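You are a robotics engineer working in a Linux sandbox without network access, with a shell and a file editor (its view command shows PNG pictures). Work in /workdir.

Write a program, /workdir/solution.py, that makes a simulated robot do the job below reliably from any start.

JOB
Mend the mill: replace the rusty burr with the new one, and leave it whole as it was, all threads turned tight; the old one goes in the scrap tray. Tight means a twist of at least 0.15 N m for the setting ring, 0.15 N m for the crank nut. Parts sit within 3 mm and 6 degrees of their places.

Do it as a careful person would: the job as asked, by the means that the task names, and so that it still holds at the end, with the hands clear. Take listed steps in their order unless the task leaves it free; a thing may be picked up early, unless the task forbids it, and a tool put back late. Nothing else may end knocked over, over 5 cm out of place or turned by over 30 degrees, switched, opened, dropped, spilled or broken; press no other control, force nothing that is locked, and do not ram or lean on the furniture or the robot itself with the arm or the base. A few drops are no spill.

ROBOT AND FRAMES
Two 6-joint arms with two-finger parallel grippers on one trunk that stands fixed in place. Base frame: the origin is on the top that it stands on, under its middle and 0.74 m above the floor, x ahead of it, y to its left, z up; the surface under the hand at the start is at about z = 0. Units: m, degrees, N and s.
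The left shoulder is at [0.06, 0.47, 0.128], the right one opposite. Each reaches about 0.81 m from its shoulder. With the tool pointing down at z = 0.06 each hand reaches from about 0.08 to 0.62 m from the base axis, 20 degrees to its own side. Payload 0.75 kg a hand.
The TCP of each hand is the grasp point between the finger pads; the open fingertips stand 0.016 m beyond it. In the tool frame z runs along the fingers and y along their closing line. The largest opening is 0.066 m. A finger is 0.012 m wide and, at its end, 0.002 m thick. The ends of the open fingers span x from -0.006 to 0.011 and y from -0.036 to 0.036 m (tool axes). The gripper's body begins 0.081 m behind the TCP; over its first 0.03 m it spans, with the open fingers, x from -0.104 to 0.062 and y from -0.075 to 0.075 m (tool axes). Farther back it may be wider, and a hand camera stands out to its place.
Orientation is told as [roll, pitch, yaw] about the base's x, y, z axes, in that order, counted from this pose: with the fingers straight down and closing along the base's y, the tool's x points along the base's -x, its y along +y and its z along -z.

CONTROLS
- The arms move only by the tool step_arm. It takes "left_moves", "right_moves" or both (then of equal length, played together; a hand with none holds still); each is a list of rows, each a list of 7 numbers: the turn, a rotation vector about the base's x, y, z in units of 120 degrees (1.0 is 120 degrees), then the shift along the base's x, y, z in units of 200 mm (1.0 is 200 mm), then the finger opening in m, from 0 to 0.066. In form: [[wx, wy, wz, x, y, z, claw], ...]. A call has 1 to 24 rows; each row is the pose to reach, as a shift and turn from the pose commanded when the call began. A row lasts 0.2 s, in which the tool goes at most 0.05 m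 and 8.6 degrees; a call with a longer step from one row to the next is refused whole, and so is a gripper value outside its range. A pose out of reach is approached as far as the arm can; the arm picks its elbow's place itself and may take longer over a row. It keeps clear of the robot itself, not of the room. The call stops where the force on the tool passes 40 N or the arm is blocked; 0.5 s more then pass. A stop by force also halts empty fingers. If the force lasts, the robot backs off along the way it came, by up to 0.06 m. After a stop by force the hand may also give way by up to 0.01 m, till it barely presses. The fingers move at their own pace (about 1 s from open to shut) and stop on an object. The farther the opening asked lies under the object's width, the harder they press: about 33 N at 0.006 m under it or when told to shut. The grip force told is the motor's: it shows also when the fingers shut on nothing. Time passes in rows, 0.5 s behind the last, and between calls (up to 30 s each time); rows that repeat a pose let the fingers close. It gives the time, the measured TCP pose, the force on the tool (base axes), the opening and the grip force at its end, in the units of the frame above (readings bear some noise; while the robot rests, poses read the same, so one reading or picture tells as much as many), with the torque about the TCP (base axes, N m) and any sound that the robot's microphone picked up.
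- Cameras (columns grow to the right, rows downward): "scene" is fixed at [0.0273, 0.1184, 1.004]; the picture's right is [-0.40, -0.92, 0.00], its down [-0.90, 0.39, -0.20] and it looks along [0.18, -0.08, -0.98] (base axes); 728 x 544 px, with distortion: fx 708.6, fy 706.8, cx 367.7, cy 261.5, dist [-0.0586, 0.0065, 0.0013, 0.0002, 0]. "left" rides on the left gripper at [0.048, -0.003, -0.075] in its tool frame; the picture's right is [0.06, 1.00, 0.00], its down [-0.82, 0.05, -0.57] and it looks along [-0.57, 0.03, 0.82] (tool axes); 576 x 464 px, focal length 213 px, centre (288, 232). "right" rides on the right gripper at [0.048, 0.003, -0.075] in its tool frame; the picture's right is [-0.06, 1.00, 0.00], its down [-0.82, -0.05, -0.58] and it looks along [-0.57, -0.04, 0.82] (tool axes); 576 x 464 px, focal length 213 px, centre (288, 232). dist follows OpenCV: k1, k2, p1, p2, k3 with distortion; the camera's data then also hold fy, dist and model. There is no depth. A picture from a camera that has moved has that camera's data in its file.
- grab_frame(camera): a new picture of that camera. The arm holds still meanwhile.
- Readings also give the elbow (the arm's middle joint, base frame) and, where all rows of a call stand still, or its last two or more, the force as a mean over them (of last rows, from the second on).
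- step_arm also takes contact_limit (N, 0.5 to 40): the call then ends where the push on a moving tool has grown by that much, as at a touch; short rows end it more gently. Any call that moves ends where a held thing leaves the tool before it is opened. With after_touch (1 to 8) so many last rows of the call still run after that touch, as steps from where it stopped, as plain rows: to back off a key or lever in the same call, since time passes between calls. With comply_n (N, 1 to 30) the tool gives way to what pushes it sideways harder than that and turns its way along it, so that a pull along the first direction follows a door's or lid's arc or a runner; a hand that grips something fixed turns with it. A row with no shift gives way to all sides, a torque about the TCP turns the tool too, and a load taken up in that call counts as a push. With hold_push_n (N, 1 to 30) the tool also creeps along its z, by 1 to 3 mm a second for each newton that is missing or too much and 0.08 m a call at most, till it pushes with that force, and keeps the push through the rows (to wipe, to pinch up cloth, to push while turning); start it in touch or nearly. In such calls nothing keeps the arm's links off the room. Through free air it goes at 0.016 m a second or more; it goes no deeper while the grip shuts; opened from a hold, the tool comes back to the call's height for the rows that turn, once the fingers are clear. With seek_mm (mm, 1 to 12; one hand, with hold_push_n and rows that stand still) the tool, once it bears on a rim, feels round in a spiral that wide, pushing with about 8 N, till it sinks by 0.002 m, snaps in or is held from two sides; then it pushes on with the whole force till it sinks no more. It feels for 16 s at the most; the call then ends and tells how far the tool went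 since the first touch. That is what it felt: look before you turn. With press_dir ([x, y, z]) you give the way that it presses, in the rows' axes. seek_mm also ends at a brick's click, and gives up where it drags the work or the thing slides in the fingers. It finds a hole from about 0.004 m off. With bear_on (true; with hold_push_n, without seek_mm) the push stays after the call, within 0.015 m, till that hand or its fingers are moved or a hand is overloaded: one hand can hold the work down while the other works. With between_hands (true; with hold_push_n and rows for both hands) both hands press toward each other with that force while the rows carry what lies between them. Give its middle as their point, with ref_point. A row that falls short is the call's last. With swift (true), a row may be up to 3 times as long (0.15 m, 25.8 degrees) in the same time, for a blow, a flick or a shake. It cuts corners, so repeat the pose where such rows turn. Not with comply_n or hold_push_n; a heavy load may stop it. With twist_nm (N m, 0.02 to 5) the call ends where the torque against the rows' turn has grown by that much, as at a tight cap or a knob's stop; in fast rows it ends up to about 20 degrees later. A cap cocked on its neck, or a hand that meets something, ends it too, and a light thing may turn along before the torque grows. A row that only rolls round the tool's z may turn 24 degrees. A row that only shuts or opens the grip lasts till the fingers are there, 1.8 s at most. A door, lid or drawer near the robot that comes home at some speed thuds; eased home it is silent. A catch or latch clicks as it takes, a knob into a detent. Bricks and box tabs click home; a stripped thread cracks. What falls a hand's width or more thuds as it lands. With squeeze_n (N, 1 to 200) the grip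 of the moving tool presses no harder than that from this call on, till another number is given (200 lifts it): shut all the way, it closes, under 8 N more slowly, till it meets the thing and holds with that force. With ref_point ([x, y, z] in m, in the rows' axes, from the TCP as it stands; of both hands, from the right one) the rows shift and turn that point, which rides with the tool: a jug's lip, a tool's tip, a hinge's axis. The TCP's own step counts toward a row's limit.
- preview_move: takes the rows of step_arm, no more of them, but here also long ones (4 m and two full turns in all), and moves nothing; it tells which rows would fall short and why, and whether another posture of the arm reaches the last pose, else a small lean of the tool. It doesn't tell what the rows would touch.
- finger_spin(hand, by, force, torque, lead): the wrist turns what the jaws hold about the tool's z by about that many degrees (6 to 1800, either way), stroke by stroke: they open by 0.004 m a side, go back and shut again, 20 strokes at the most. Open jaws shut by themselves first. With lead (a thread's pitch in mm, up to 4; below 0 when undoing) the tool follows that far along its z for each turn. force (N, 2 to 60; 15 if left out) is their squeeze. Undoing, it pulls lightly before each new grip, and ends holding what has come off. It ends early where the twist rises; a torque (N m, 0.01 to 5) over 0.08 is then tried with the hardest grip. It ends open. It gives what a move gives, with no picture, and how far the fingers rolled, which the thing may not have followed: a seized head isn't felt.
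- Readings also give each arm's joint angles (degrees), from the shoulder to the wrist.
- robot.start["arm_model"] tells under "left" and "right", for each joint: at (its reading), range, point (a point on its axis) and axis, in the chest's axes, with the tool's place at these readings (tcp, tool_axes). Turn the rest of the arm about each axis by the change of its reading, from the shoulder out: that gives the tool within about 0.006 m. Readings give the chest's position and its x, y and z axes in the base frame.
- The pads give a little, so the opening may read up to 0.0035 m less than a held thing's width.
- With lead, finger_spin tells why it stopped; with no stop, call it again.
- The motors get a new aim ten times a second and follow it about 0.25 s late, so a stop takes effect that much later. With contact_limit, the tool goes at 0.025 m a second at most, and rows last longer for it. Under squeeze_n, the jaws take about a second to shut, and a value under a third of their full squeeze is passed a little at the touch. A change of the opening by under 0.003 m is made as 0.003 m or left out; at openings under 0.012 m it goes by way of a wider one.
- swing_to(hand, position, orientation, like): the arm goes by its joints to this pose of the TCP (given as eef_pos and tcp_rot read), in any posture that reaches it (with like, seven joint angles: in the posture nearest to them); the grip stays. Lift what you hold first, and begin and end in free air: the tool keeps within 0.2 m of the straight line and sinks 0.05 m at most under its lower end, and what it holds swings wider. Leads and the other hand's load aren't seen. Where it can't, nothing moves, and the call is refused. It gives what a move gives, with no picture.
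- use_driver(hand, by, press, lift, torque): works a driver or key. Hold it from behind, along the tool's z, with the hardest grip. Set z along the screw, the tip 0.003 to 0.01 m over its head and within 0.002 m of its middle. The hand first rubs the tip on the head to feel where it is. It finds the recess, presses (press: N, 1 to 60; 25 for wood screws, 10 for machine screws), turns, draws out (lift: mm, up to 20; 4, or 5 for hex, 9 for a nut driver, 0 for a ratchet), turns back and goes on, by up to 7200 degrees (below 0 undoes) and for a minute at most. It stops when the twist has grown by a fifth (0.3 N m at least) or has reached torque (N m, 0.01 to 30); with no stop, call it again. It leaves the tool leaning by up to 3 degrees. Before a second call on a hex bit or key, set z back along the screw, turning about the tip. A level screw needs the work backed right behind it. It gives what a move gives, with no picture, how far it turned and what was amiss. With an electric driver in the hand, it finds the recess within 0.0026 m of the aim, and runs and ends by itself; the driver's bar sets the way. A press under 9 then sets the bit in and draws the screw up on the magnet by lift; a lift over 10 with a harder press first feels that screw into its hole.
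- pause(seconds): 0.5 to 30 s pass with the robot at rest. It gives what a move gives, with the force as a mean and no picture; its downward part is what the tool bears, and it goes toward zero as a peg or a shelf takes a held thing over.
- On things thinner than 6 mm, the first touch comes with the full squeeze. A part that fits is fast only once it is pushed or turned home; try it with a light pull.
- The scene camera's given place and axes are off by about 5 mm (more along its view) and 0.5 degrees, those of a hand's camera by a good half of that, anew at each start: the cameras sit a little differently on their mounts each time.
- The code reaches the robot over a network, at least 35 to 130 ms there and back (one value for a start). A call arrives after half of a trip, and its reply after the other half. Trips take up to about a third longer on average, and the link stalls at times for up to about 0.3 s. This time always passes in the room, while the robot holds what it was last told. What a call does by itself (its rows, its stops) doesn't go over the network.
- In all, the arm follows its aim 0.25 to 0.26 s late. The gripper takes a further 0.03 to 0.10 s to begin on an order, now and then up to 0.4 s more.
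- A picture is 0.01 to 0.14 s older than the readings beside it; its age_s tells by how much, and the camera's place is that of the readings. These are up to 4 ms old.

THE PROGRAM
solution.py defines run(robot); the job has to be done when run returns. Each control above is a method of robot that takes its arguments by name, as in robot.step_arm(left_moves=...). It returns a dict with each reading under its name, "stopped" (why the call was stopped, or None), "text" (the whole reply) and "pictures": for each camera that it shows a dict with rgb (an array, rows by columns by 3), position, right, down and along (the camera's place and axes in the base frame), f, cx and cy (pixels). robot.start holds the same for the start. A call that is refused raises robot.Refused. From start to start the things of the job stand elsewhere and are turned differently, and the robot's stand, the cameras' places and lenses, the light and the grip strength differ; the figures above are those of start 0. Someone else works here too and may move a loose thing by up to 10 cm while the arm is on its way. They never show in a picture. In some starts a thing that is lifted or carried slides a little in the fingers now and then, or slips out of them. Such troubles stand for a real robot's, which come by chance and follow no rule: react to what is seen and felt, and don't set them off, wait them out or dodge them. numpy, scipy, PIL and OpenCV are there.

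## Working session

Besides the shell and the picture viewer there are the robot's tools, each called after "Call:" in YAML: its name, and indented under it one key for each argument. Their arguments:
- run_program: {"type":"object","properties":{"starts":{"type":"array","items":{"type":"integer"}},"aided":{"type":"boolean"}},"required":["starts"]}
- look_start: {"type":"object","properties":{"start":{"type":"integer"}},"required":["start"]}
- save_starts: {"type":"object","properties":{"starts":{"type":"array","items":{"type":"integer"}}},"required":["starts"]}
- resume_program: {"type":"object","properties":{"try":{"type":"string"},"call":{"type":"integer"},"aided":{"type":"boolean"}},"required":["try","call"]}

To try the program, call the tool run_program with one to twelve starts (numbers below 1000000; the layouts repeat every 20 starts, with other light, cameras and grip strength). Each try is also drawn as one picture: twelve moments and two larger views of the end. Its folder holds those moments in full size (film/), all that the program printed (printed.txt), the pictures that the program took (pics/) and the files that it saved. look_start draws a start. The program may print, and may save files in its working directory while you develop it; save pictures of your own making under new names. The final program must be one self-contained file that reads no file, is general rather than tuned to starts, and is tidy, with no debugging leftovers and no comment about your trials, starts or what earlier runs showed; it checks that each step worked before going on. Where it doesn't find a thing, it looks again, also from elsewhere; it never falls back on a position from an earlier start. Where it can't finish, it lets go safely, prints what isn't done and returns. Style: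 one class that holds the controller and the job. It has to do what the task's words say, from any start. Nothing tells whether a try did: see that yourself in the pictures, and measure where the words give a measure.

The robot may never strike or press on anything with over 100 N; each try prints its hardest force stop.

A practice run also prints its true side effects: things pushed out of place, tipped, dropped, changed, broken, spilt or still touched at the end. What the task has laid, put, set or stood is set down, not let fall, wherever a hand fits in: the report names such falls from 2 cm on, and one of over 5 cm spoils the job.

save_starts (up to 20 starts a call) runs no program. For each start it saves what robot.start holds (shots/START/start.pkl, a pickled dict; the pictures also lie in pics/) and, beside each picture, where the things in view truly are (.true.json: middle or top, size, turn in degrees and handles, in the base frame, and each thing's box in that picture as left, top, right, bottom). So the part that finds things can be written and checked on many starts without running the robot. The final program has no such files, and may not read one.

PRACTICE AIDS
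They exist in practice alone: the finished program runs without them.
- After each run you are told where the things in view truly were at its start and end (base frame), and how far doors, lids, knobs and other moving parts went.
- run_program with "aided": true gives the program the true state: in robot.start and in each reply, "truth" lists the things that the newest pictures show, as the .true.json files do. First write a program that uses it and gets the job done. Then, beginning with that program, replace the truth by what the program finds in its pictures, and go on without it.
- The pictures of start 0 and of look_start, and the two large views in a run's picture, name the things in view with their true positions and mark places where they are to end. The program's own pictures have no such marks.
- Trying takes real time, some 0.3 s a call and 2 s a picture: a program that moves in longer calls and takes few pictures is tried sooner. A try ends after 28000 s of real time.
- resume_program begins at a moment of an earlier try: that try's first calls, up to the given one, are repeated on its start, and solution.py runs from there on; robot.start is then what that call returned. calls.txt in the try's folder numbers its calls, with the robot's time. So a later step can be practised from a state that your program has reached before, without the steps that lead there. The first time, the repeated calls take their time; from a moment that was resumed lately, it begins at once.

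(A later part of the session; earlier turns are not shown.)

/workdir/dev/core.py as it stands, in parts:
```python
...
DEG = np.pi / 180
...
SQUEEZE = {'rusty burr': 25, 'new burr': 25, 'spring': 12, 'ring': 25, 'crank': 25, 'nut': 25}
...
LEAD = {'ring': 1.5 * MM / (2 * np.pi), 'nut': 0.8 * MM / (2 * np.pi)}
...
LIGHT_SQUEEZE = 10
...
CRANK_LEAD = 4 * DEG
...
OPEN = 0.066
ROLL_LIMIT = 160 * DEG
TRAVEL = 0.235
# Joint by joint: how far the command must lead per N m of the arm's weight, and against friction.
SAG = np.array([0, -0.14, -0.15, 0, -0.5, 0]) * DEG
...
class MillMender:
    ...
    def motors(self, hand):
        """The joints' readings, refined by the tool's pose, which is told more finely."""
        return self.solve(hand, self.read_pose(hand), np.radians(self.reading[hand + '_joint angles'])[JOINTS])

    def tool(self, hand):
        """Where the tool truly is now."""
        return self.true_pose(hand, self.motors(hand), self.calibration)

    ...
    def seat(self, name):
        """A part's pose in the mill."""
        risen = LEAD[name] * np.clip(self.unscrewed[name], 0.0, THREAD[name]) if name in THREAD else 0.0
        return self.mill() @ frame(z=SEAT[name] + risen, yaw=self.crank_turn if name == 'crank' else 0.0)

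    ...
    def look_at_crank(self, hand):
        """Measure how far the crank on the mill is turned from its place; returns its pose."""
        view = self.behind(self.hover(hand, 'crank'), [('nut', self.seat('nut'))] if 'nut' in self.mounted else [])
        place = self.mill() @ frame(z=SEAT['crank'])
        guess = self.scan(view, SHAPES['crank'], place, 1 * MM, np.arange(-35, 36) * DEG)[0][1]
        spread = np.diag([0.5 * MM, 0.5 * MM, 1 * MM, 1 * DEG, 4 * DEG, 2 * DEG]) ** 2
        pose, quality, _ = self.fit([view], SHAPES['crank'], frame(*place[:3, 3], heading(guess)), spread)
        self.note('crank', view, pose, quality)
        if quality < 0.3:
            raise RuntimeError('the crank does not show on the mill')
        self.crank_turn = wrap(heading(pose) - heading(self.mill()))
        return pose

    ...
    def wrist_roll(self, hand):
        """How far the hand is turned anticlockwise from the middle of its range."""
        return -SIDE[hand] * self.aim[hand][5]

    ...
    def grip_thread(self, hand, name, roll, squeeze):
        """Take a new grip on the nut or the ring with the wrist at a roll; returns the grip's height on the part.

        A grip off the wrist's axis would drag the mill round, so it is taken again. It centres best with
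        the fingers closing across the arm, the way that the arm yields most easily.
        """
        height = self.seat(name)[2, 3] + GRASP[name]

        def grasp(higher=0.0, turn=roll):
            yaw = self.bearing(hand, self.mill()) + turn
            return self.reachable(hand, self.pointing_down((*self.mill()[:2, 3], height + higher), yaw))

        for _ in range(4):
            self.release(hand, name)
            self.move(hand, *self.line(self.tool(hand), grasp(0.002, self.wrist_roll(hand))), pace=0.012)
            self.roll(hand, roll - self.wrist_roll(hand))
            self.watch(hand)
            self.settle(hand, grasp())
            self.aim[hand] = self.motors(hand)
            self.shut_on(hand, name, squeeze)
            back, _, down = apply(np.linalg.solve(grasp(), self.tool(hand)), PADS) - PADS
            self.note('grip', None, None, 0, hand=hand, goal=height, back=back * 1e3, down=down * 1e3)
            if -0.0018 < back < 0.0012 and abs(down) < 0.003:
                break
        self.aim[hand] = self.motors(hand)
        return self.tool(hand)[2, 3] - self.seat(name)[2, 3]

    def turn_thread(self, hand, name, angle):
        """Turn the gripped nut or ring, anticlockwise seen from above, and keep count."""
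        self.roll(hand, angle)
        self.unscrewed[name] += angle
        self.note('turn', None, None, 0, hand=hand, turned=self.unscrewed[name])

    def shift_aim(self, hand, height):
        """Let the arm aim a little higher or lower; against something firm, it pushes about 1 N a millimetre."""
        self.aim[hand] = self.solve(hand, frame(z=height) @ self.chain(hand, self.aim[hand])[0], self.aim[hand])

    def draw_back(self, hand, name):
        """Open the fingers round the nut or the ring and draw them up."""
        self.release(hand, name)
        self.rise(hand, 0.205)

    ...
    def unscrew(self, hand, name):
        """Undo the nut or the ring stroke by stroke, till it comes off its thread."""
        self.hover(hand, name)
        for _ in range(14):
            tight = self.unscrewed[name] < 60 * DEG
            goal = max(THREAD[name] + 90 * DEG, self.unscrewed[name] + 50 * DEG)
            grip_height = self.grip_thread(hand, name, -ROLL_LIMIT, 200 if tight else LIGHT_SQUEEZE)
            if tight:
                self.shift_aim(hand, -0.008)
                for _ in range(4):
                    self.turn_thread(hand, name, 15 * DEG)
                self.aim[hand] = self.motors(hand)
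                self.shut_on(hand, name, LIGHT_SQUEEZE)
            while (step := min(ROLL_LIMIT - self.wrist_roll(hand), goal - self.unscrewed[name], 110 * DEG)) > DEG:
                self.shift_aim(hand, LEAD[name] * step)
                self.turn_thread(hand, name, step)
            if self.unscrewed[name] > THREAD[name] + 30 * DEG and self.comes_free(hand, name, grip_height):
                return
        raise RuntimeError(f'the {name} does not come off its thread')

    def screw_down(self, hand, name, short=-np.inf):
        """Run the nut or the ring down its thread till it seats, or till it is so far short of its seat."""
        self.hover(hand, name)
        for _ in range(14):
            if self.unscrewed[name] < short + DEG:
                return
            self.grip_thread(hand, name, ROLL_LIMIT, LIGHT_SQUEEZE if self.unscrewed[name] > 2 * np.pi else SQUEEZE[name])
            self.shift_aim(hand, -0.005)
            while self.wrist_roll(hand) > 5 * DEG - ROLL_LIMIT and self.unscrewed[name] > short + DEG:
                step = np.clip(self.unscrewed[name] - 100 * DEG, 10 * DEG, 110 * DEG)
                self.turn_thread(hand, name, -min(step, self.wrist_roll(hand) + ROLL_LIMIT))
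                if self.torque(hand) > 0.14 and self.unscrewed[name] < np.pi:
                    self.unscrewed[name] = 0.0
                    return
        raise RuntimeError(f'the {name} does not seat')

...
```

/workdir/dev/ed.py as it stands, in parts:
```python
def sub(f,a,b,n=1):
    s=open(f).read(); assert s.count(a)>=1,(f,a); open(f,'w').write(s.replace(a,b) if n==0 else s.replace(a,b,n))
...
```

```bash
cd /workdir; cat src/p3_vision.py src/p4_find.py | head -c 29500
```

```text
    # ---- outlines and edges

    @staticmethod
    def project(view, points):
        """The pixels at which a view shows points of the base frame."""
        local = (points - view['pose'][:3, 3]) @ view['pose'][:3, :3]
        depth = np.maximum(local[..., 2], 2 * MM)
        x, y = local[..., 0] / depth, local[..., 1] / depth
        if view['dist'] is not None:
            k1, k2, p1, p2, k3 = view['dist']
            r2 = x * x + y * y
            gain = 1 + r2 * (k1 + r2 * (k2 + r2 * k3))
            x, y = (x * gain + 2 * p1 * x * y + p2 * (r2 + 2 * x * x),
                    y * gain + 2 * p2 * x * y + p1 * (r2 + 2 * y * y))
        return np.stack([x, y], -1) * view['focal'] + view['centre']

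    @staticmethod
    def back_project(view, pixels, height):
        """The points at this height that a view shows at these pixels."""
        flat = (np.reshape(pixels, (-1, 1, 2)) - view['centre']) / view['focal']
        if view['dist'] is not None:
            flat = cv2.undistortPoints(flat, np.eye(3), np.array(view['dist']))
        rays = np.c_[flat[:, 0], np.ones(len(flat))] @ view['pose'][:3, :3].T
        eye = view['pose'][:3, 3]
        return eye + rays * ((height - eye[2]) / np.minimum(rays[:, 2], -1e-3))[:, None]

    def hull(self, view, points):
        """A convex solid's outline in a view: its corners, their pixels and the sides' outward normals."""
        pixels = self.project(view, points)
        order = cv2.convexHull(pixels.astype(np.float32), returnPoints=False)[:, 0]
        sides = np.roll(pixels[order], -1, 0) - pixels[order]
        normals = sides[:, ::-1] * (1, -1) / (np.hypot(*sides.T)[:, None] + 1e-9)
        return order, pixels[order], normals

    @staticmethod
    def outside(hull, pixels):
        """How far pixels lie outside a hull; below zero they are in it."""
        _, corners, normals = hull
        return (pixels @ normals.T - (corners * normals).sum(1)).max(1)

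    def outline(self, view, shape, pose):
        """Samples along the edges that a view should show: points of the shape, normals and contrasts."""
        hulls = [self.hull(view, apply(pose, corners)) for _, _, corners in shape]
        size = np.array(view['image'].shape[1::-1])
        samples = []
        for index, (colour, contrast, corners) in enumerate(shape):
            if contrast is HIDING:
                continue
            order, pixels, normals = hulls[index]
            along = np.r_[0, np.cumsum(np.hypot(*(np.roll(pixels, -1, 0) - pixels).T))]
            marks = np.interp(np.arange(0.5, along[-1], np.clip(along[-1] / 250, 1.5, 5)), along, np.arange(len(along)))
            side, share = marks.astype(int), (marks % 1)[:, None]
            points = corners[order[side]] * (1 - share) + corners[np.roll(order, -1)[side]] * share
            pixels = self.project(view, apply(pose, points))
            shown = ((pixels > 4) & (pixels < size - 5)).all(1)
            for other, hull in enumerate(hulls):
                if other != index and shape[other][0] == colour:
                    shown &= self.outside(hull, pixels) > -0.3
                elif other > index:
                    shown &= self.outside(hull, pixels) > 1.2
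            for hull in view['covered']:
                shown &= self.outside(hull, pixels) > 1.5
            samples.append(np.c_[points, normals[side], np.full(len(side), contrast)][shown])
        samples = np.concatenate(samples)
        return samples[:, :3], samples[:, 3:5], samples[:, 5]

    @staticmethod
    def edges(view, pixels, normals, contrasts, reach):
        """The nearest clear edge along each normal: its pixel, and whether there is one."""
        steps = np.arange(-reach - 1.5, reach + 1.51, 0.25)
        lines = pixels[:, None] + steps[:, None] * normals[:, None]
        across = normals[:, None, ::-1] * (-1, 1)
        colours = sum(cv2.remap(view['image'], (lines + side * across).astype(np.float32), None, cv2.INTER_LINEAR,
                                borderMode=cv2.BORDER_REPLICATE) for side in (-1, 0, 1)) / 3
        change = colours[:, 6:] - colours[:, :-6]
        strength = np.where(contrasts[:, None] == ANY, np.sqrt((change ** 2).mean(2)),
                            contrasts[:, None] * change.mean(2))
        relative = strength / (colours[:, 3:-3].mean(2) + 25)
        steps, rows = steps[3:-3], np.arange(len(pixels))
        peaks = (strength[:, 2:-2] >= strength[:, :-4]) & (strength[:, 2:-2] >= strength[:, 4:])
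        best = (relative[:, 2:-2] * peaks * np.exp(-0.4 * (steps[2:-2] / reach) ** 2)).argmax(1) + 2
        before, top, after = (strength[rows, best + shift] for shift in (-2, 0, 2))
        offset = steps[best] + np.clip(0.25 * (before - after) / np.minimum(before - 2 * top + after, -1e-6), -0.5, 0.5)
        return pixels + offset[:, None] * normals, peaks[rows, best - 2] & (relative[rows, best] > 0.06)

    def fit(self, views, shape, guess, spread, reaches=(4, 3, 2, 1.5), start=None):
        """Fit a shape to the edges in some views, given the guess's covariance in the shape's axes.

        Returns the pose, the share of the outline that lies on edges, and the pose's covariance.
        """
        prior = np.linalg.inv(spread)
        six = np.zeros(6) if start is None else gap(guess, start)
        for reach in reaches:
            found, total = [], 0
            for view in views:
                pose = guess @ twist(six)
                points, normals, contrasts = self.outline(view, shape, pose)
                if len(points):
                    pixels, clear = self.edges(view, self.project(view, apply(pose, points)), normals, contrasts, reach)
                    found.append((view, points[clear], normals[clear], pixels[clear]))
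                    total += len(points)
            if total < 15:
                return guess, 0.0, spread

            def misses(change):
                moved = guess @ twist(change)
                return np.concatenate([((self.project(view, apply(moved, points)) - pixels) * normals).sum(1)
                                       for view, points, normals, pixels in found])

            miss = misses(six)
            slope = np.stack([(misses(six + step) - miss) / 1e-5 for step in np.eye(6) * 1e-5], 1)
            for scale in (reach, reach / 2, reach / 3, reach / 4, reach / 4):
                weighted = slope.T / (1 + (miss / scale) ** 2) / (0.3 * reach ** 2) ** 2
                information = prior + weighted @ slope
                change = -np.linalg.solve(information, weighted @ miss + prior @ six)
                six, miss = six + change, miss + slope @ change
            matched = (np.abs(miss) < 0.7).sum()
        return guess @ twist(six), matched / total, np.linalg.inv(information)

    @staticmethod
    def edge_fields(view, blur):
        """A view's edge directions as complex numbers: signed by brightness, and unsigned at twice the angle."""
        if blur not in view['fields']:
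            image = cv2.GaussianBlur(np.log(view['image'] + 25), (0, 0), blur)
            slope = (cv2.Sobel(image, -1, 1, 0) + 1j * cv2.Sobel(image, -1, 0, 1)) / 8 * blur
            signed = slope.mean(2)
            view['fields'][blur] = np.stack([signed / (np.abs(signed) + 0.04),
                                             (slope ** 2).mean(2) / ((np.abs(slope) ** 2).mean(2) + 0.03 ** 2)])
        return view['fields'][blur]

    def scan(self, view, shape, guess, span, turns=(0.0,), blur=1.0):
        """Slide and turn a shape over the level round a guess; returns (score, pose) of each tile, the best first."""
        fields = self.edge_fields(view, blur)
        step = blur * np.linalg.norm(guess[:3, 3] - view['pose'][:3, 3]) / view['focal'][0]
        tiles = int(np.ceil(span / (10 * step)))
        middles = (np.arange(tiles) * 2 + 1 - tiles) * span / tiles
        ticks = np.arange(-(span / tiles // step), span / tiles // step + 1) * step
        shifts = np.stack(np.meshgrid(ticks, ticks, 0.0), -1).reshape(-1, 3)
        results = [(0.0, guess)]
        for start in (frame(x, y) @ guess @ frame(yaw=turn) for x in middles for y in middles for turn in turns):
            points, normals, contrasts = self.outline(view, shape, start)
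            if len(points) < 15:
                continue
            points, normals, contrasts = (item[::1 + len(item) // 150] for item in (points, normals, contrasts))
            pixels = self.project(view, apply(start, points) + shifts[:, None]).round().astype(int)
            ways = normals[:, 0] - 1j * normals[:, 1]
            seen = fields[(contrasts == ANY).astype(int), pixels[..., 1].clip(0, fields.shape[1] - 1),
                          pixels[..., 0].clip(0, fields.shape[2] - 1)]
            scores = (seen * np.where(contrasts == ANY, ways ** 2, ways * contrasts)).real.sum(1) / (len(ways) + 8)
            results.append((scores.max(), frame(*shifts[scores.argmax()]) @ start))
        return sorted(results, key=lambda result: -result[0])

    # ---- looking

    @staticmethod
    def camera_pose(picture):
        """A camera's pose as its picture tells it."""
        pose = frame(*picture['position'])
        axes = np.array([picture['right'], picture['down'], picture['along']])
        pose[:3, :3] = Rotation.from_matrix(axes.T).as_matrix()
        return pose

    def look(self, camera):
        """Take a picture; returns a view."""
        picture = self.robot.grab_frame(camera=camera)['pictures'][camera]
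        view = {'camera': camera, 'image': picture['rgb'].astype(np.float32), 'dist': picture.get('dist'),
                'focal': np.array([picture['f'], picture.get('fy', picture['f'])]),
                'centre': np.array([picture['cx'], picture['cy']]) - 0.5,
                'pose': frame(*self.scene_shift) @ self.camera_pose(picture), 'covered': [], 'fields': {}}
        if camera in SIDE:
            told = self.camera_pose(picture) @ np.linalg.inv(self.mount[camera])
            view['motors'] = self.solve(camera, told, self.motors(camera))
            view['width'] = self.reading[camera + '_width']
            self.place_camera(view)
        return view

    def true_camera(self, view, calibration):
        """Where the hand's camera truly was for a view."""
        hand = view['camera']
        return (self.true_pose(hand, view['motors'], calibration) @ self.mount[hand]
                @ twist(calibration[ARM_VALUES[hand]][9:]))

    def place_camera(self, view):
        """Give a hand's view its calibrated pose, and the outlines of the fingers that cover it."""
        view['tool'] = self.true_pose(view['camera'], view['motors'], self.calibration)
        view['pose'] = self.true_camera(view, self.calibration)
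        view['covered'] = [self.hull(view, apply(view['tool'], (FINGER + (0, view['width'] / 2, 0)) * (1, side, 1)))
                           for side in (-1, 1)]

    def behind(self, view, things):
        """A view in which these things, given as (name, pose), cover what lies behind them."""
        hulls = [self.hull(view, apply(pose, corners)) for name, pose in things for _, _, corners in SHAPES[name]]
        return {**view, 'covered': view['covered'] + hulls}

    def place(self, name, calibration=None):
        """The pose of the mill or the board."""
        x, y, yaw = (self.calibration if calibration is None else calibration)[PLACE_VALUES[name]]
        return frame(x, y, 0.0, yaw)

    def mill(self):
        """The mill's pose."""
        return self.place('mill')

    def set_place(self, name, pose):
        """Note that the mill or the board stands about at a new pose."""
        values = PLACE_VALUES[name]
        self.calibration[values] = *pose[:2, 3], heading(pose)
        self.spread[values] = self.spread[:, values] = 0.0
        self.spread[values, values] = np.diag([4 * MM, 4 * MM, 1.5 * DEG]) ** 2

    def seat(self, name):
        """A part's pose in the mill."""
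        risen = LEAD[name] * np.clip(self.unscrewed[name], 0.0, THREAD[name]) if name in THREAD else 0.0
        return self.mill() @ frame(z=SEAT[name] + risen, yaw=self.crank_turn if name == 'crank' else 0.0)

    def mill_shape(self):
        """The mill with its parts; of these, only the threaded ones sit truly enough to be fitted."""
        shape = list(SHAPES['mill'])
        for name in self.mounted:
            place = np.linalg.solve(self.mill(), self.seat(name))
            shape += [(name + colour, contrast if name in THREAD and colour != 'bore' else HIDING, apply(place, corners))
                      for colour, contrast, corners in SHAPES[name]]
        return shape if 'nut' in self.mounted else shape + SHAPES['tip']

    def past_load(self, view):
        """A hand's view in which the held part covers what lies behind it."""
        held = self.held[view['camera']]
        return self.behind(view, [(held[0], view['tool'] @ held[1])] if held else [])

    def track(self, view, name, shift=0.0, turn=0.0):
        """Refine the arm's calibration and the pose of the mill or the board from a hand's view.

        The shift and turn say how far the thing may have gone since it was last seen. Returns the share of
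        its outline that showed, or zero if the view was of no use.
        """
        self.place_camera(view)
        hand, guess = view['camera'], self.place(name)
        drift = np.zeros(36)
        drift[ARM_VALUES[hand]], drift[PLACE_VALUES[name]] = 0.01 * ARM_SPREAD, (shift, shift, turn)
        spread = self.spread + np.diag(drift ** 2)
        slope = np.zeros((6, 36))
        for index in np.r_[ARM_VALUES[hand], PLACE_VALUES[name]]:
            other = self.calibration + 1e-5 * np.eye(36)[index]
            slope[:, index] = gap(guess, view['pose'] @ np.linalg.solve(self.true_camera(view, other),
                                                                        self.place(name, other))) / 1e-5
        joints = slope[:, ARM_VALUES[hand]][:, :6]
        expected = (slope @ spread @ slope.T + joints @ joints.T * (0.03 * DEG) ** 2
                    + np.diag(np.repeat([0.15 * MM, 0.05 * DEG], 3) ** 2))
        shape = self.mill_shape() if name == 'mill' else SHAPES[name]
        pose, quality, after = self.match(self.past_load(view), shape, guess, expected)
        surprise = gap(guess, pose) @ np.linalg.solve(expected, gap(guess, pose))
        self.note(name, view, pose, quality, surprise=surprise)
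        if quality < 0.45 or surprise > 80:
            return 0.0
        gain = spread @ slope.T @ np.linalg.inv(expected)
        self.calibration = self.calibration + gain @ gap(guess, pose)
        self.spread = spread - gain @ (expected - after) @ gain.T
        self.place_camera(view)
        return quality

    def match(self, view, shape, guess, spread):
        """Fit a big shape from several starts, as many as the guess's covariance calls for; returns the best fit."""
        sigma = np.sqrt(np.diag(spread))
        span = 3 * np.hypot(*sigma[:2]) + 3 * MM
        turns = np.arange(-(sigma[5] // DEG), sigma[5] // DEG + 1) * 3 * DEG
        loose = spread + np.diag(np.repeat([1 * MM, 0.3 * DEG], 3) ** 2)
        starts = [self.fit([view], shape, guess, loose, (6, 4, 2))[0]]
        tilts = [(0, 0)] + [(-1, -1), (-1, 1), (1, -1), (1, 1)] * int(sigma[3:5].max() > DEG)
        for tilt in tilts:
            scanned = self.scan(view, shape, guess @ twist([0, 0, 0, *(sigma[3:5] * tilt), 0]), span, turns,
                                blur=2.0 if span > 0.015 else 1.0)[0][1]
            starts.append(self.fit([view], shape, scanned, loose, (8, 6, 4, 3) if span > 0.015 else (3, 2))[0])
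        return max((self.fit([view], shape, guess, spread, (2, 1.5), start) for start in starts),
                   key=lambda result: result[1])

    def watch(self, hand, name='mill'):
        """Look at the mill or the board from where the hand is and follow it if it has moved; returns the view."""
        view = self.look(hand)
        if not (self.track(view, name, 2 * MM, 2.5 * DEG) or self.track(view, name, 0.02, 6 * DEG)):
            raise RuntimeError(f'the {name} is not where it was')
        return view

    def calibrate(self, hand):
        """Look at the mill and the board from several sides, till the arm knows where its tool truly is.

        One view that is read wrongly can spoil the rest, so poor results are worked out again in other orders.
        """
        before, looks, qualities = (self.calibration, self.spread), [], []
        for name, height, back, roll, lean, sway in LOOKOUTS:
            if name == 'mill' or hand == 'right':
                above = frame(*self.place(name)[:2, 3], height, self.bearing(hand, self.place(name)))
                self.move(hand, self.reachable(hand, above @ twist([-back, 0, 0, sway * DEG, -lean * DEG, 0])
                                               @ frame(yaw=roll * DEG) @ FINGERS_DOWN), rest=1)
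                looks.append((self.look(hand), name))
                qualities.append(self.track(*looks[-1]))
        results = [(np.mean(qualities), self.calibration, self.spread)]
        while len(results) < 5 and max(result[0] for result in results) < 0.75:
            self.calibration, self.spread = before
            looks = looks[2:] + looks[:2]
            results.append((np.mean([self.track(*look) for look in looks]), self.calibration, self.spread))
        quality, self.calibration, self.spread = max(results, key=lambda result: result[0])
        if quality < 0.5:
            self.calibration, self.spread = before
            raise RuntimeError(f'the {hand} hand does not see the mill well')

    def blobs(self, view, mask, height, least):
        """The places at this height of a mask's patches that cover at least some area, the largest first."""
        _, _, stats, middles = cv2.connectedComponentsWithStats(
            cv2.morphologyEx(mask.astype(np.uint8), cv2.MORPH_OPEN, np.ones((3, 3), np.uint8)))
        places = self.back_project(view, middles, height)
        areas = stats[:, cv2.CC_STAT_AREA] * (np.linalg.norm(places - view['pose'][:3, 3], axis=1) / view['focal'][0]) ** 2
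        return [places[index] for index in np.argsort(-areas)
                if index and areas[index] > least and np.abs(places[index, :2] - (0.25, 0)).max() < 0.55][:3]

    def spot(self, view, name):
        """Search a view for the mill, the board or the tray by colour and outline; returns its pose or None."""
        red, green, blue = np.log(cv2.blur(view['image'], (3, 3)) + 10).transpose(2, 0, 1)
        lit = green > np.percentile(green, 40)
        if name != 'mill':
            tint = blue - red if name == 'board' else green - red
            mask = (tint - np.median(tint[lit]) > 0.15) & lit if name == 'board' else tint - np.median(tint[lit]) > 0.2
            places = self.blobs(view, mask, 0.01, 0.012 if name == 'board' else 0.003)
            span, guesses = 0.025, [frame(*place[:2], 0.0, yaw) for place in places for yaw in np.arange(45) * 4 * DEG]
        elif self.tray is None:
            knobs = self.blobs(view, red - green > 0.75, SEAT['crank'] + KNOB[2], 1e-4)
            span, guesses = 0.008, [frame(*knob[:2], 0.0, yaw) @ frame(-KNOB[0])
                                    for knob in knobs for yaw in np.arange(90) * 4 * DEG]
        else:
            span, guesses = 0.12, [self.mill() @ frame(yaw=turn) for turn in np.arange(-11, 12) * 4 * DEG]
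        scores = [self.scan(view, SHAPES[name], guess, span, blur=2.0)[0] for guess in guesses]
        if not scores:
            return None
        guess = max(scores, key=lambda result: result[0])[1]
        spread = np.diag([0.01, 0.01, 0.005, 0.5 * DEG, 0.5 * DEG, 4 * DEG]) ** 2
        pose, quality, _ = self.fit([view], SHAPES[name], guess, spread, (5, 3, 2))
        self.note(name, view, pose, quality)
        return frame(*pose[:2, 3], 0.0, heading(pose)) if quality > 0.45 else None

    def search(self, view, name, guess, span):
        """The likeliest places of a standing part round a guess, as (score, pose), the best first."""
        turns = [0.0] if name != 'crank' else np.arange(72) * 5 * DEG if span > 0.05 else np.arange(-4, 5) * 3 * DEG
        spread = np.diag([2 * MM, 2 * MM, 3 * MM, 3 * DEG, 3 * DEG, 5 * DEG]) ** 2
        found = []
        for score, pose in self.scan(view, SHAPES[name], guess, span, turns)[:10]:
            pose, quality, _ = self.fit([view], SHAPES[name], pose, spread, (2, 1.5))
            found.append((score * quality, pose))
        return sorted(found, key=lambda result: -result[0])

    def sits(self, view, name):
        """Whether a hand's view shows the topmost part at its seat in the mill. One view tells its height only roughly."""
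        spread = np.diag([1 * MM, 1 * MM, 2 * MM, 1 * DEG, 3 * DEG, 3 * DEG]) ** 2
        pose, quality, _ = self.fit([view], SHAPES[name], self.seat(name), spread)
        self.note('sits ' + name, view, pose, quality, change=gap(self.seat(name), pose))
        return quality > 0.35 and (np.abs(gap(self.seat(name), pose)[:3]) < np.array([3, 3, 8]) * MM).all()

    def pixels_of(self, view, points):
        """The rows and columns of those points that a view shows clear of what covers it."""
        pixels = self.project(view, points)
        shown = ((pixels > 0) & (pixels < np.array(view['image'].shape[1::-1]) - 1)).all(1)
        for hull in view['covered']:
            shown &= self.outside(hull, pixels) > 5
        return tuple(pixels[shown].round().astype(int).T[::-1])

    def is_bare(self, view, posts):
        """Whether a hand's view shows the board bare round these posts, apart from what is known to stand there."""
        grid = apply(self.place('board'), level_grid(104, 84, 8))
        grid = grid[(np.linalg.norm(grid[:, None, :2] - posts[:, :2], axis=2) < posts[:, 2] + 0.014).any(1)]
        view = self.behind(self.past_load(view), [('pegs', self.place('board')), *self.standing.items()])
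        sharp = np.abs(self.edge_fields(view, 1.0)[1][self.pixels_of(view, grid)]) > 0.85
        self.note('bare', None, None, 0, odd=sharp.sum(), of=len(sharp))
        return sharp.sum() < 8

    def is_scrapped(self):
        """Whether the scene camera shows something rusty in the teal tray."""
        view = self.look('scene')
        red, green, _ = np.log(view['image'][self.pixels_of(view, apply(self.tray, level_grid(48, 38, 14)))] + 10).T
        rusty = red - green - np.median(red - green) > 0.4
        self.note('scrapped', None, None, 0, odd=rusty.sum(), of=len(rusty))
        return rusty.sum() > 60
```

```bash
cd /workdir; cat dev/devtail.py; echo ------; cat dev/t1.py; echo ------; cat dev/t2.py; echo -----; cat dev/mk.sh; cat dev/ed.py; cat dev/mm.py; cat dev/lg.sh
```

```text
# ======== development wrapper
import sys, pickle, glob, traceback, time
np.set_printoptions(precision=1, suppress=True, linewidth=250, sign=' ', floatmode='fixed')
TN = {'new burr': 'new burr', 'rusty burr': 'rusty burr', 'spring': 'mill spring', 'ring': 'setting ring', 'crank': 'mill crank',
      'nut': 'crank nut', 'mill': 'spice mill box', 'board': 'mill parts board', 'tray': 'scrap tray'}
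U = np.array([1e3] * 3 + [1 / DEG] * 3)


class Tap:
    def __init__(s, robot, n=0):
        s.r, s.n, s.truth, s.start, s.pics = robot, n, None, robot.start, 0

    def __getattr__(s, name):
        if name == 'Refused': return s.r.Refused

        def f(**k):
            s.n += 1
            r = getattr(s.r, name)(**k)
            if name == 'grab_frame':
                t = r.get('truth'); s.truth = t['things'] if isinstance(t, dict) else t; s.pics += 1
            elif r.get('stopped') or 'sound' in r or any('reach' in x or 'heard' in x for x in r):
                print('   !!', s.n, name, r.get('stopped'), [x for x in r['text'].split('\n') if not x.startswith(('t:', 'left', 'right_', 'chest'))])
            return r
        return f


def true_of(truth, name):
    for x in truth or []:
        if x['name'] == TN.get(name) and 'centre' in x:
            T = frame(*x['centre'][:2], x['foot_top_z'][0], x['yaw'] * DEG)
            return (T @ frame(-.042) if name == 'crank' else T), x['tilt']
    return None, None


class Dev(MillMender):
    notes = []

    def P(s, *a):
        print(f"{s.robot.n:4d} {s.reading['t']:6.1f}", *a)

    def look(s, camera):
        v = MillMender.look(s, camera); v['truth'] = s.robot.truth; v['call'] = s.robot.n; v['pic'] = s.robot.pics
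        return v

    def note(s, tag, view, pose, q, **k):
        out = f'{tag}'
        if view is not None:
            out += f" {view['camera'][0]} q{q:.2f}"
            lite = lambda v: {a: b for a, b in v.items() if a not in ('image', 'fields')}
            s.notes.append(dict(tag=tag, view=lite(view), pose=pose, q=q, views=[lite(v) for v in k.pop('views', [])], cal=s.calibration.copy()))
        if pose is not None:
            out += f' at {pose[:3, 3] * 1e3} y{heading(pose) / DEG:.1f} t{np.arccos(min(1, pose[2, 2])) / DEG:.1f}'
            name = next((n for n in TN if tag.endswith(n)), None)
            if view is not None and name:
                T, tilt = true_of(view['truth'], name)
                if T is not None:
                    e = (pose[:3, 3] - T[:3, 3]) * 1e3
                    M = true_of(view['truth'], 'mill')[0]
                    if name != 'mill' and M is not None and s.calibration[30]: s.gauge = (s.mill()[:3, 3] - M[:3, 3]) * 1e3
                    out += f' err {e}' + (f' ey{wrap(heading(pose) - heading(T)) / DEG:.1f}' if name in ('mill', 'crank', 'board') else f" rel {e - getattr(s, 'gauge', 0)}") + f' T{tilt}'
        if 'hand' in k:
            h = k.pop('hand'); t = s.tool(h); r = s.reading
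            out += f" tool-mill {(t[:3, 3] - s.mill()[:3, 3]) * 1e3} roll {s.wrist_roll(h) / DEG:.0f} F {r[h + '_contact_force']} Tz {r[h + '_torque'][2]} w {r[h + '_width']} g {r[h + '_grip_force']}"
            if tag == 'slide': out += f' off {(pose[:2, 3] - s.mill()[:2, 3]) * 1e3}'
        for a, b in k.items():
            out += f' {a} ' + (f'{b * U}' if a == 'change' else f'{b / DEG:.1f}' if a == 'turned' else f'{b * 1e3:.1f}' if a == 'goal' else f'{np.round(b, 2).tolist()}')
        s.P(out)

    def settle(s, hand, pose, tolerance=0.5 * MM):
        n = s.robot.n; e0 = (s.tool(hand)[:3, 3] - pose[:3, 3]) * 1e3
        MillMender.settle(s, hand, pose, tolerance)
        s.P('settle', s.robot.n - n, e0, '->', (s.tool(hand)[:3, 3] - pose[:3, 3]) * 1e3, 'rot %.1f' % (np.abs(gap(s.tool(hand), pose)[3:]).max() / DEG))

    def calibrate(s, hand):
        MillMender.calibrate(s, hand); v = s.calibration[ARM_VALUES[hand]]
        s.P('cal', np.round(v[:9] / DEG, 2).tolist(), v[9:12] * 1e3, np.round(v[12:] / DEG, 2).tolist(), 'mill', s.calibration[30:] * ([1e3, 1e3, 1 / DEG] * 2))

    def recover(s):
        s.P('RECOVER'); print('recover at call', s.robot.n, file=sys.stderr); MillMender.recover(s)

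    def checkpoint(s, index):
        s.drive('right', [s.command['right']])
        state = {k: v for k, v in s.__dict__.items() if k != 'robot'}; state['reading'] = None
        pickle.dump((index, s.robot.n, state), open(f"ck_{s.reading['t']:.1f}_{s.reading['right_eef_pos'][0]:.4f}.pkl", 'wb'))
        pickle.dump(s.notes, open('notes.pkl', 'wb'))


def dev(robot, upto=99, cls=Dev):
    sys.stdout = open('log.txt', 'w', buffering=1)
    first = 0
    if 'arm_model' in robot.start and robot.start['t'] < 0.5:
        m = cls(Tap(robot))
    else:
        key = lambda f: abs(float(f.split('_')[-2]) - robot.start['t']) + 1e3 * abs(float(f.split('_')[-1][:-4]) - robot.start['right_eef_pos'][0])
        f = min(glob.glob('/workdir/runs/*/ck_*.pkl'), key=key); print('resume', f, robot.start['t'], robot.start['right_eef_pos'], key(f))
        first, n, state = pickle.load(open(f, 'rb'))
        m = cls.__new__(cls); m.__dict__.update(state); m.robot = Tap(robot, n); m.reading = robot.start
    try:
        for index, (what, action, *arguments) in enumerate(m.steps()):
            if first <= index < upto:
                m.P('=====', index, what)
                if not m.attempt(action, *arguments):
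                    m.attempt(m.give_up); raise RuntimeError('gave up')
                m.checkpoint(index + 1)
                m.P('CHECKPOINT after', index)
    except Exception:
        traceback.print_exc(file=sys.stdout); print('FAILED', file=sys.stderr)
        try: m.look('scene'); m.look('right')
        except Exception: pass
    pickle.dump(m.notes, open('notes.pkl', 'wb'))
    return m
------


def run(robot):
    dev(robot)
------


class X(Dev):
    def rt(s, hand):
        b = frame(*s.mill()[:2, 3], 0, s.bearing(hand, s.mill()))
        t = np.linalg.inv(b) @ s.tool(hand)
        return (t[:3, 3] - t[:3, 2] * (t[2, 3] - s.zk) / t[2, 2]) * [1e3, 1e3, 0] + [0, 0, (t[2, 3] - s.zk) * 1e3]

    def unscrew(s, hand, name):
        s.hover(hand, name)
        s.grip_thread(hand, name, -160 * DEG, 200)
        s.shift_aim(hand, -0.008)
        for _ in range(4):
            s.turn_thread(hand, name, 15 * DEG)
        for dx, sq, follow in ((-2, 10, 1), (-2, 3, 0), (2, 10, 1), (2, 3, 0), (-2, 4, 1), (2, 4, 1), (2, 10, 0), (-2, 10, 0)):
            for way in (1, -1):
                foot = s.seat(name)[2, 3]; s.zk = foot + 0.0155
                s.release(hand, name)
                s.roll(hand, -way * 160 * DEG - s.wrist_roll(hand))
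                s.watch(hand); m0 = s.mill(); y0 = [x['yaw'] for x in s.robot.truth if x['name'] == TN[name]][0]
                yaw = s.bearing(hand, s.mill()) - way * 160 * DEG
                s.settle(hand, s.reachable(hand, frame(*s.mill()[:2, 3], foot + GRASP[name], yaw) @ frame(dx * MM) @ FINGERS_DOWN))
                out = [s.rt(hand)]
                s.call('pause', seconds=1.0); out.append(s.rt(hand))
                s.shut_on(hand, name, sq); out.append(s.rt(hand))
                s.aim[hand] = s.motors(hand); z = s.tool(hand)[2, 3]; w = [s.reading[hand + '_width']]
                for k in range(8):
                    if follow:
                        s.aim[hand][:5] = s.motors(hand)[:5]
                        s.shift_aim(hand, z - s.tool(hand)[2, 3])
                    s.roll(hand, way * 39 * DEG); s.unscrewed[name] += way * 39 * DEG
                    out.append(s.rt(hand)); w.append(s.reading[hand + '_width'])
                s.release(hand, name); out.append(s.rt(hand))
                s.watch(hand); y1 = [x['yaw'] for x in s.robot.truth if x['name'] == TN[name]][0]
                s.P(f'RES dx {dx} sq {sq} follow {follow} way {way} walk {(s.mill() - m0)[:2, 3] * 1e3} {(heading(s.mill()) - heading(m0)) / DEG:.1f} nut {(way * (y1 - y0)) % 360:.0f} w {min(w)}\nRES     ', ' '.join(str(o) for o in out))
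        raise ValueError('end')


def run(robot):
    dev(robot, 2, X)
-----
#!/bin/bash
# mk.sh [devfile]: build solution.py from the parts, optionally with a dev tail
cd /workdir; cat src/p1_head.py src/p2_arm.py src/p3_vision.py src/p4_find.py src/p5_job.py > dev/core.py
cp dev/core.py solution.py
if [ -n "$1" ]; then cat dev/devtail.py "$1" >> solution.py; fi
python3 -m py_compile solution.py && wc -l solution.py
def sub(f,a,b,n=1):
    s=open(f).read(); assert s.count(a)>=1,(f,a); open(f,'w').write(s.replace(a,b) if n==0 else s.replace(a,b,n))
def between(f,a,b,new):
    s=open(f).read(); i=s.index(a); j=s.index(b,i); open(f,'w').write(s[:i]+new+s[j:])
h,a,v,f,j=['/workdir/src/'+x for x in('p1_head.py','p2_arm.py','p3_vision.py','p4_find.py','p5_job.py')]
import sys,re,numpy as np
for run in sys.argv[1:]:
    last=None; out=[]
    for l in open(f'/workdir/runs/{run}/log.txt'):
        m=re.search(r' mill [rl] q\S+ at \[(.*?)\] y(\S+) .* err \[(.*?)\] ey(\S+)',l)
        if m:
            p=np.array(m[1].split(),float)-np.array(m[3].split(),float); last=(round(p[0]),round(p[1]),round(float(m[2])-float(m[4])))
        if 'CHECKPOINT' in l: out.append(f"{l.split()[-1]}:{last[0]},{last[1]},{last[2]}")
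    print(run,' '.join(out),'end',last)
#!/bin/bash
# lg.sh RUN from to [grep -v pattern]
awk -v a=$2 -v b=$3 '/=====/{s=$4} s>=a && s<=b' /workdir/runs/$1/log.txt | grep -vE "${4:-XXXX}" | sed -E 's/  +/ /g; s/\[ /[/g; s/ T0//; s/surprise/S/; s/tool-mill/tm/' | cut -c1-${W:-190}
```

```bash
cd /workdir; for r in runs/033_* runs/034_*; do echo -n "$r: "; awk '/=====/{s=$4} s>=10 && / crank r q/{printf "%s:%s ", s, $0 ~ /y-?[0-9.]+ t/ ? "" : "?"; match($0,/ y-?[0-9.]+ t/); printf "%s ", substr($0,RSTART+2,RLENGTH-4)}' $r/log.txt; grep ' mill r q' $r/log.txt | tail -1 | grep -oE ' y-?[0-9.]+ t'; done
```

```text
runs/033_start2:  y110.7 t
runs/034_start40: 10: 36.2 10: 36.6 10: 35.6 10: 62.4 10: 62.4 12: 60.1 12: 66.9 13: 64.4  y62.2 t
runs/034_start41: 10: 51.9 10: 52.2 10: 52.3 10: 75.4 10: 75.4 12: 72.4 12: 78.9 13: 76.2  y75.4 t
runs/034_start42: 10: 8.4 10: 8.7 10: 9.0 10: 117.0 10: 117.5 10: 117.4 10: 117.3 10: 117.6 12: 116.2 12: 119.8 12: 121.3 13: 117.7  y118.3 t
runs/034_start43: 10: 18.0 10: 18.3 10: 18.1 10: 118.7 10: 118.7 10: 119.0 12: 116.3 12: 121.6 13: 118.8  y117.8 t
runs/034_start44: 10: -13.1 10: -13.3 10: -14.1 10: 86.6 10: 86.9 12: 83.7 12: 88.5 13: 84.8  y85.9 t
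runs/034_start45: 10: 46.4 10: 47.0 10: 45.6 10: 45.8 10: 45.6 10: 71.5 10: 72.2 12: 70.1 12: 76.1 13: 72.9  y72.5 t
runs/034_start47: 10: -5.0 10: -5.4 10: -5.1 10: 132.6 10: 133.3 12: 131.0 12: 137.4 13: 133.4  y132.9 t
runs/034_start50: 10: 24.9 10: 25.0 10: 26.1 10: 128.4 10: 127.8 10: 127.5 10: 127.7 10: 127.6 10: 127.8 10: 129.0 12: 98.9 12: 116.4 12: 117.2 12: 116.7 12: 122.9 12: 117.0  y132.5 t
runs/034_start58: 10: 3.5 10: 4.0 10: 2.8 10: 123.1 10: 125.3 12: 122.3 12: 128.9 13: 124.9  y125.2 t
runs/034_start62: 10: 8.7 10: 9.0 10: 8.9 10: 112.0 10: 112.7 12: 110.4 12: 114.0 12: 114.2 12: 114.6 12: 114.4 13: 110.6  y112.3 t
runs/034_start70: 10: 25.2 10: 25.4 10: 28.6 10: 119.7 10: 119.2 10: 119.9 12: 118.9 12: 123.4 13: 120.5  y120.7 t
runs/034_start90: 10: 25.4 10: 25.5 10: 25.9 10: 135.1 10: 133.7 10: 135.5 12: 112.0 12: 114.4 12: 112.2 12: 113.2 12: 112.4  y148.1 t
```

```bash
cd /workdir; cp -r src src_038; python3 - <<'E'
exec(open('/workdir/dev/ed.py').read())
sub(j,'''    def draw_back(self, hand, name):''','''    def run_along(self, hand, name, angle, height):
        """Turn the loose nut or ring a little, with the hand aiming at a height over its foot.

        The arm first yields to where the part has led it, or a grip off the axis would walk the mill round.
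        """
        self.aim[hand] = np.r_[self.motors(hand)[:5], self.aim[hand][5]]
        self.shift_aim(hand, self.seat(name)[2, 3] + height - self.tool(hand)[2, 3])
        self.turn_thread(hand, name, angle)

    def draw_back(self, hand, name):''')
sub(j,'''            while (step := min(ROLL_LIMIT - self.wrist_roll(hand), goal - self.unscrewed[name], 110 * DEG)) > DEG:
                self.shift_aim(hand, LEAD[name] * step)
                self.turn_thread(hand, name, step)
''','''            while (step := min(ROLL_LIMIT - self.wrist_roll(hand), goal - self.unscrewed[name], ROLL_STEP)) > DEG:
                self.run_along(hand, name, step, grip_height)
''')
sub(j,'''            self.grip_thread(hand, name, ROLL_LIMIT, LIGHT_SQUEEZE if self.unscrewed[name] > 2 * np.pi else SQUEEZE[name])
            self.shift_aim(hand, -0.005)
            while self.wrist_roll(hand) > 5 * DEG - ROLL_LIMIT and self.unscrewed[name] > short + DEG:
                step = np.clip(self.unscrewed[name] - 100 * DEG, 10 * DEG, 110 * DEG)
                self.turn_thread(hand, name, -min(step, self.wrist_roll(hand) + ROLL_LIMIT))
''','''            squeeze = LIGHT_SQUEEZE if self.unscrewed[name] > 2 * np.pi else SQUEEZE[name]
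            grip_height = self.grip_thread(hand, name, ROLL_LIMIT, squeeze)
            while self.wrist_roll(hand) > 5 * DEG - ROLL_LIMIT and self.unscrewed[name] > short + DEG:
                step = np.clip(self.unscrewed[name] - 100 * DEG, 10 * DEG, ROLL_STEP)
                self.run_along(hand, name, -min(step, self.wrist_roll(hand) + ROLL_LIMIT), grip_height - 0.005)
''')
sub(j,'abs(down) < 0.003:','abs(down) < 0.0045:')
sub(h,'ROLL_LIMIT = 160 * DEG\n','ROLL_LIMIT = 160 * DEG\nROLL_STEP = 40 * DEG\n')
sub(j,'np.arange(-35, 36) * DEG)[0][1]','np.arange(-75, 76) * DEG)[0][1]')
sub(j,'''        for _ in range(4):
            if abs(CRANK_LEAD''','''        for _ in range(9):
            if abs(CRANK_LEAD''')
E
dev/mk.sh dev/t1.py
```

```text
1597 solution.py
```

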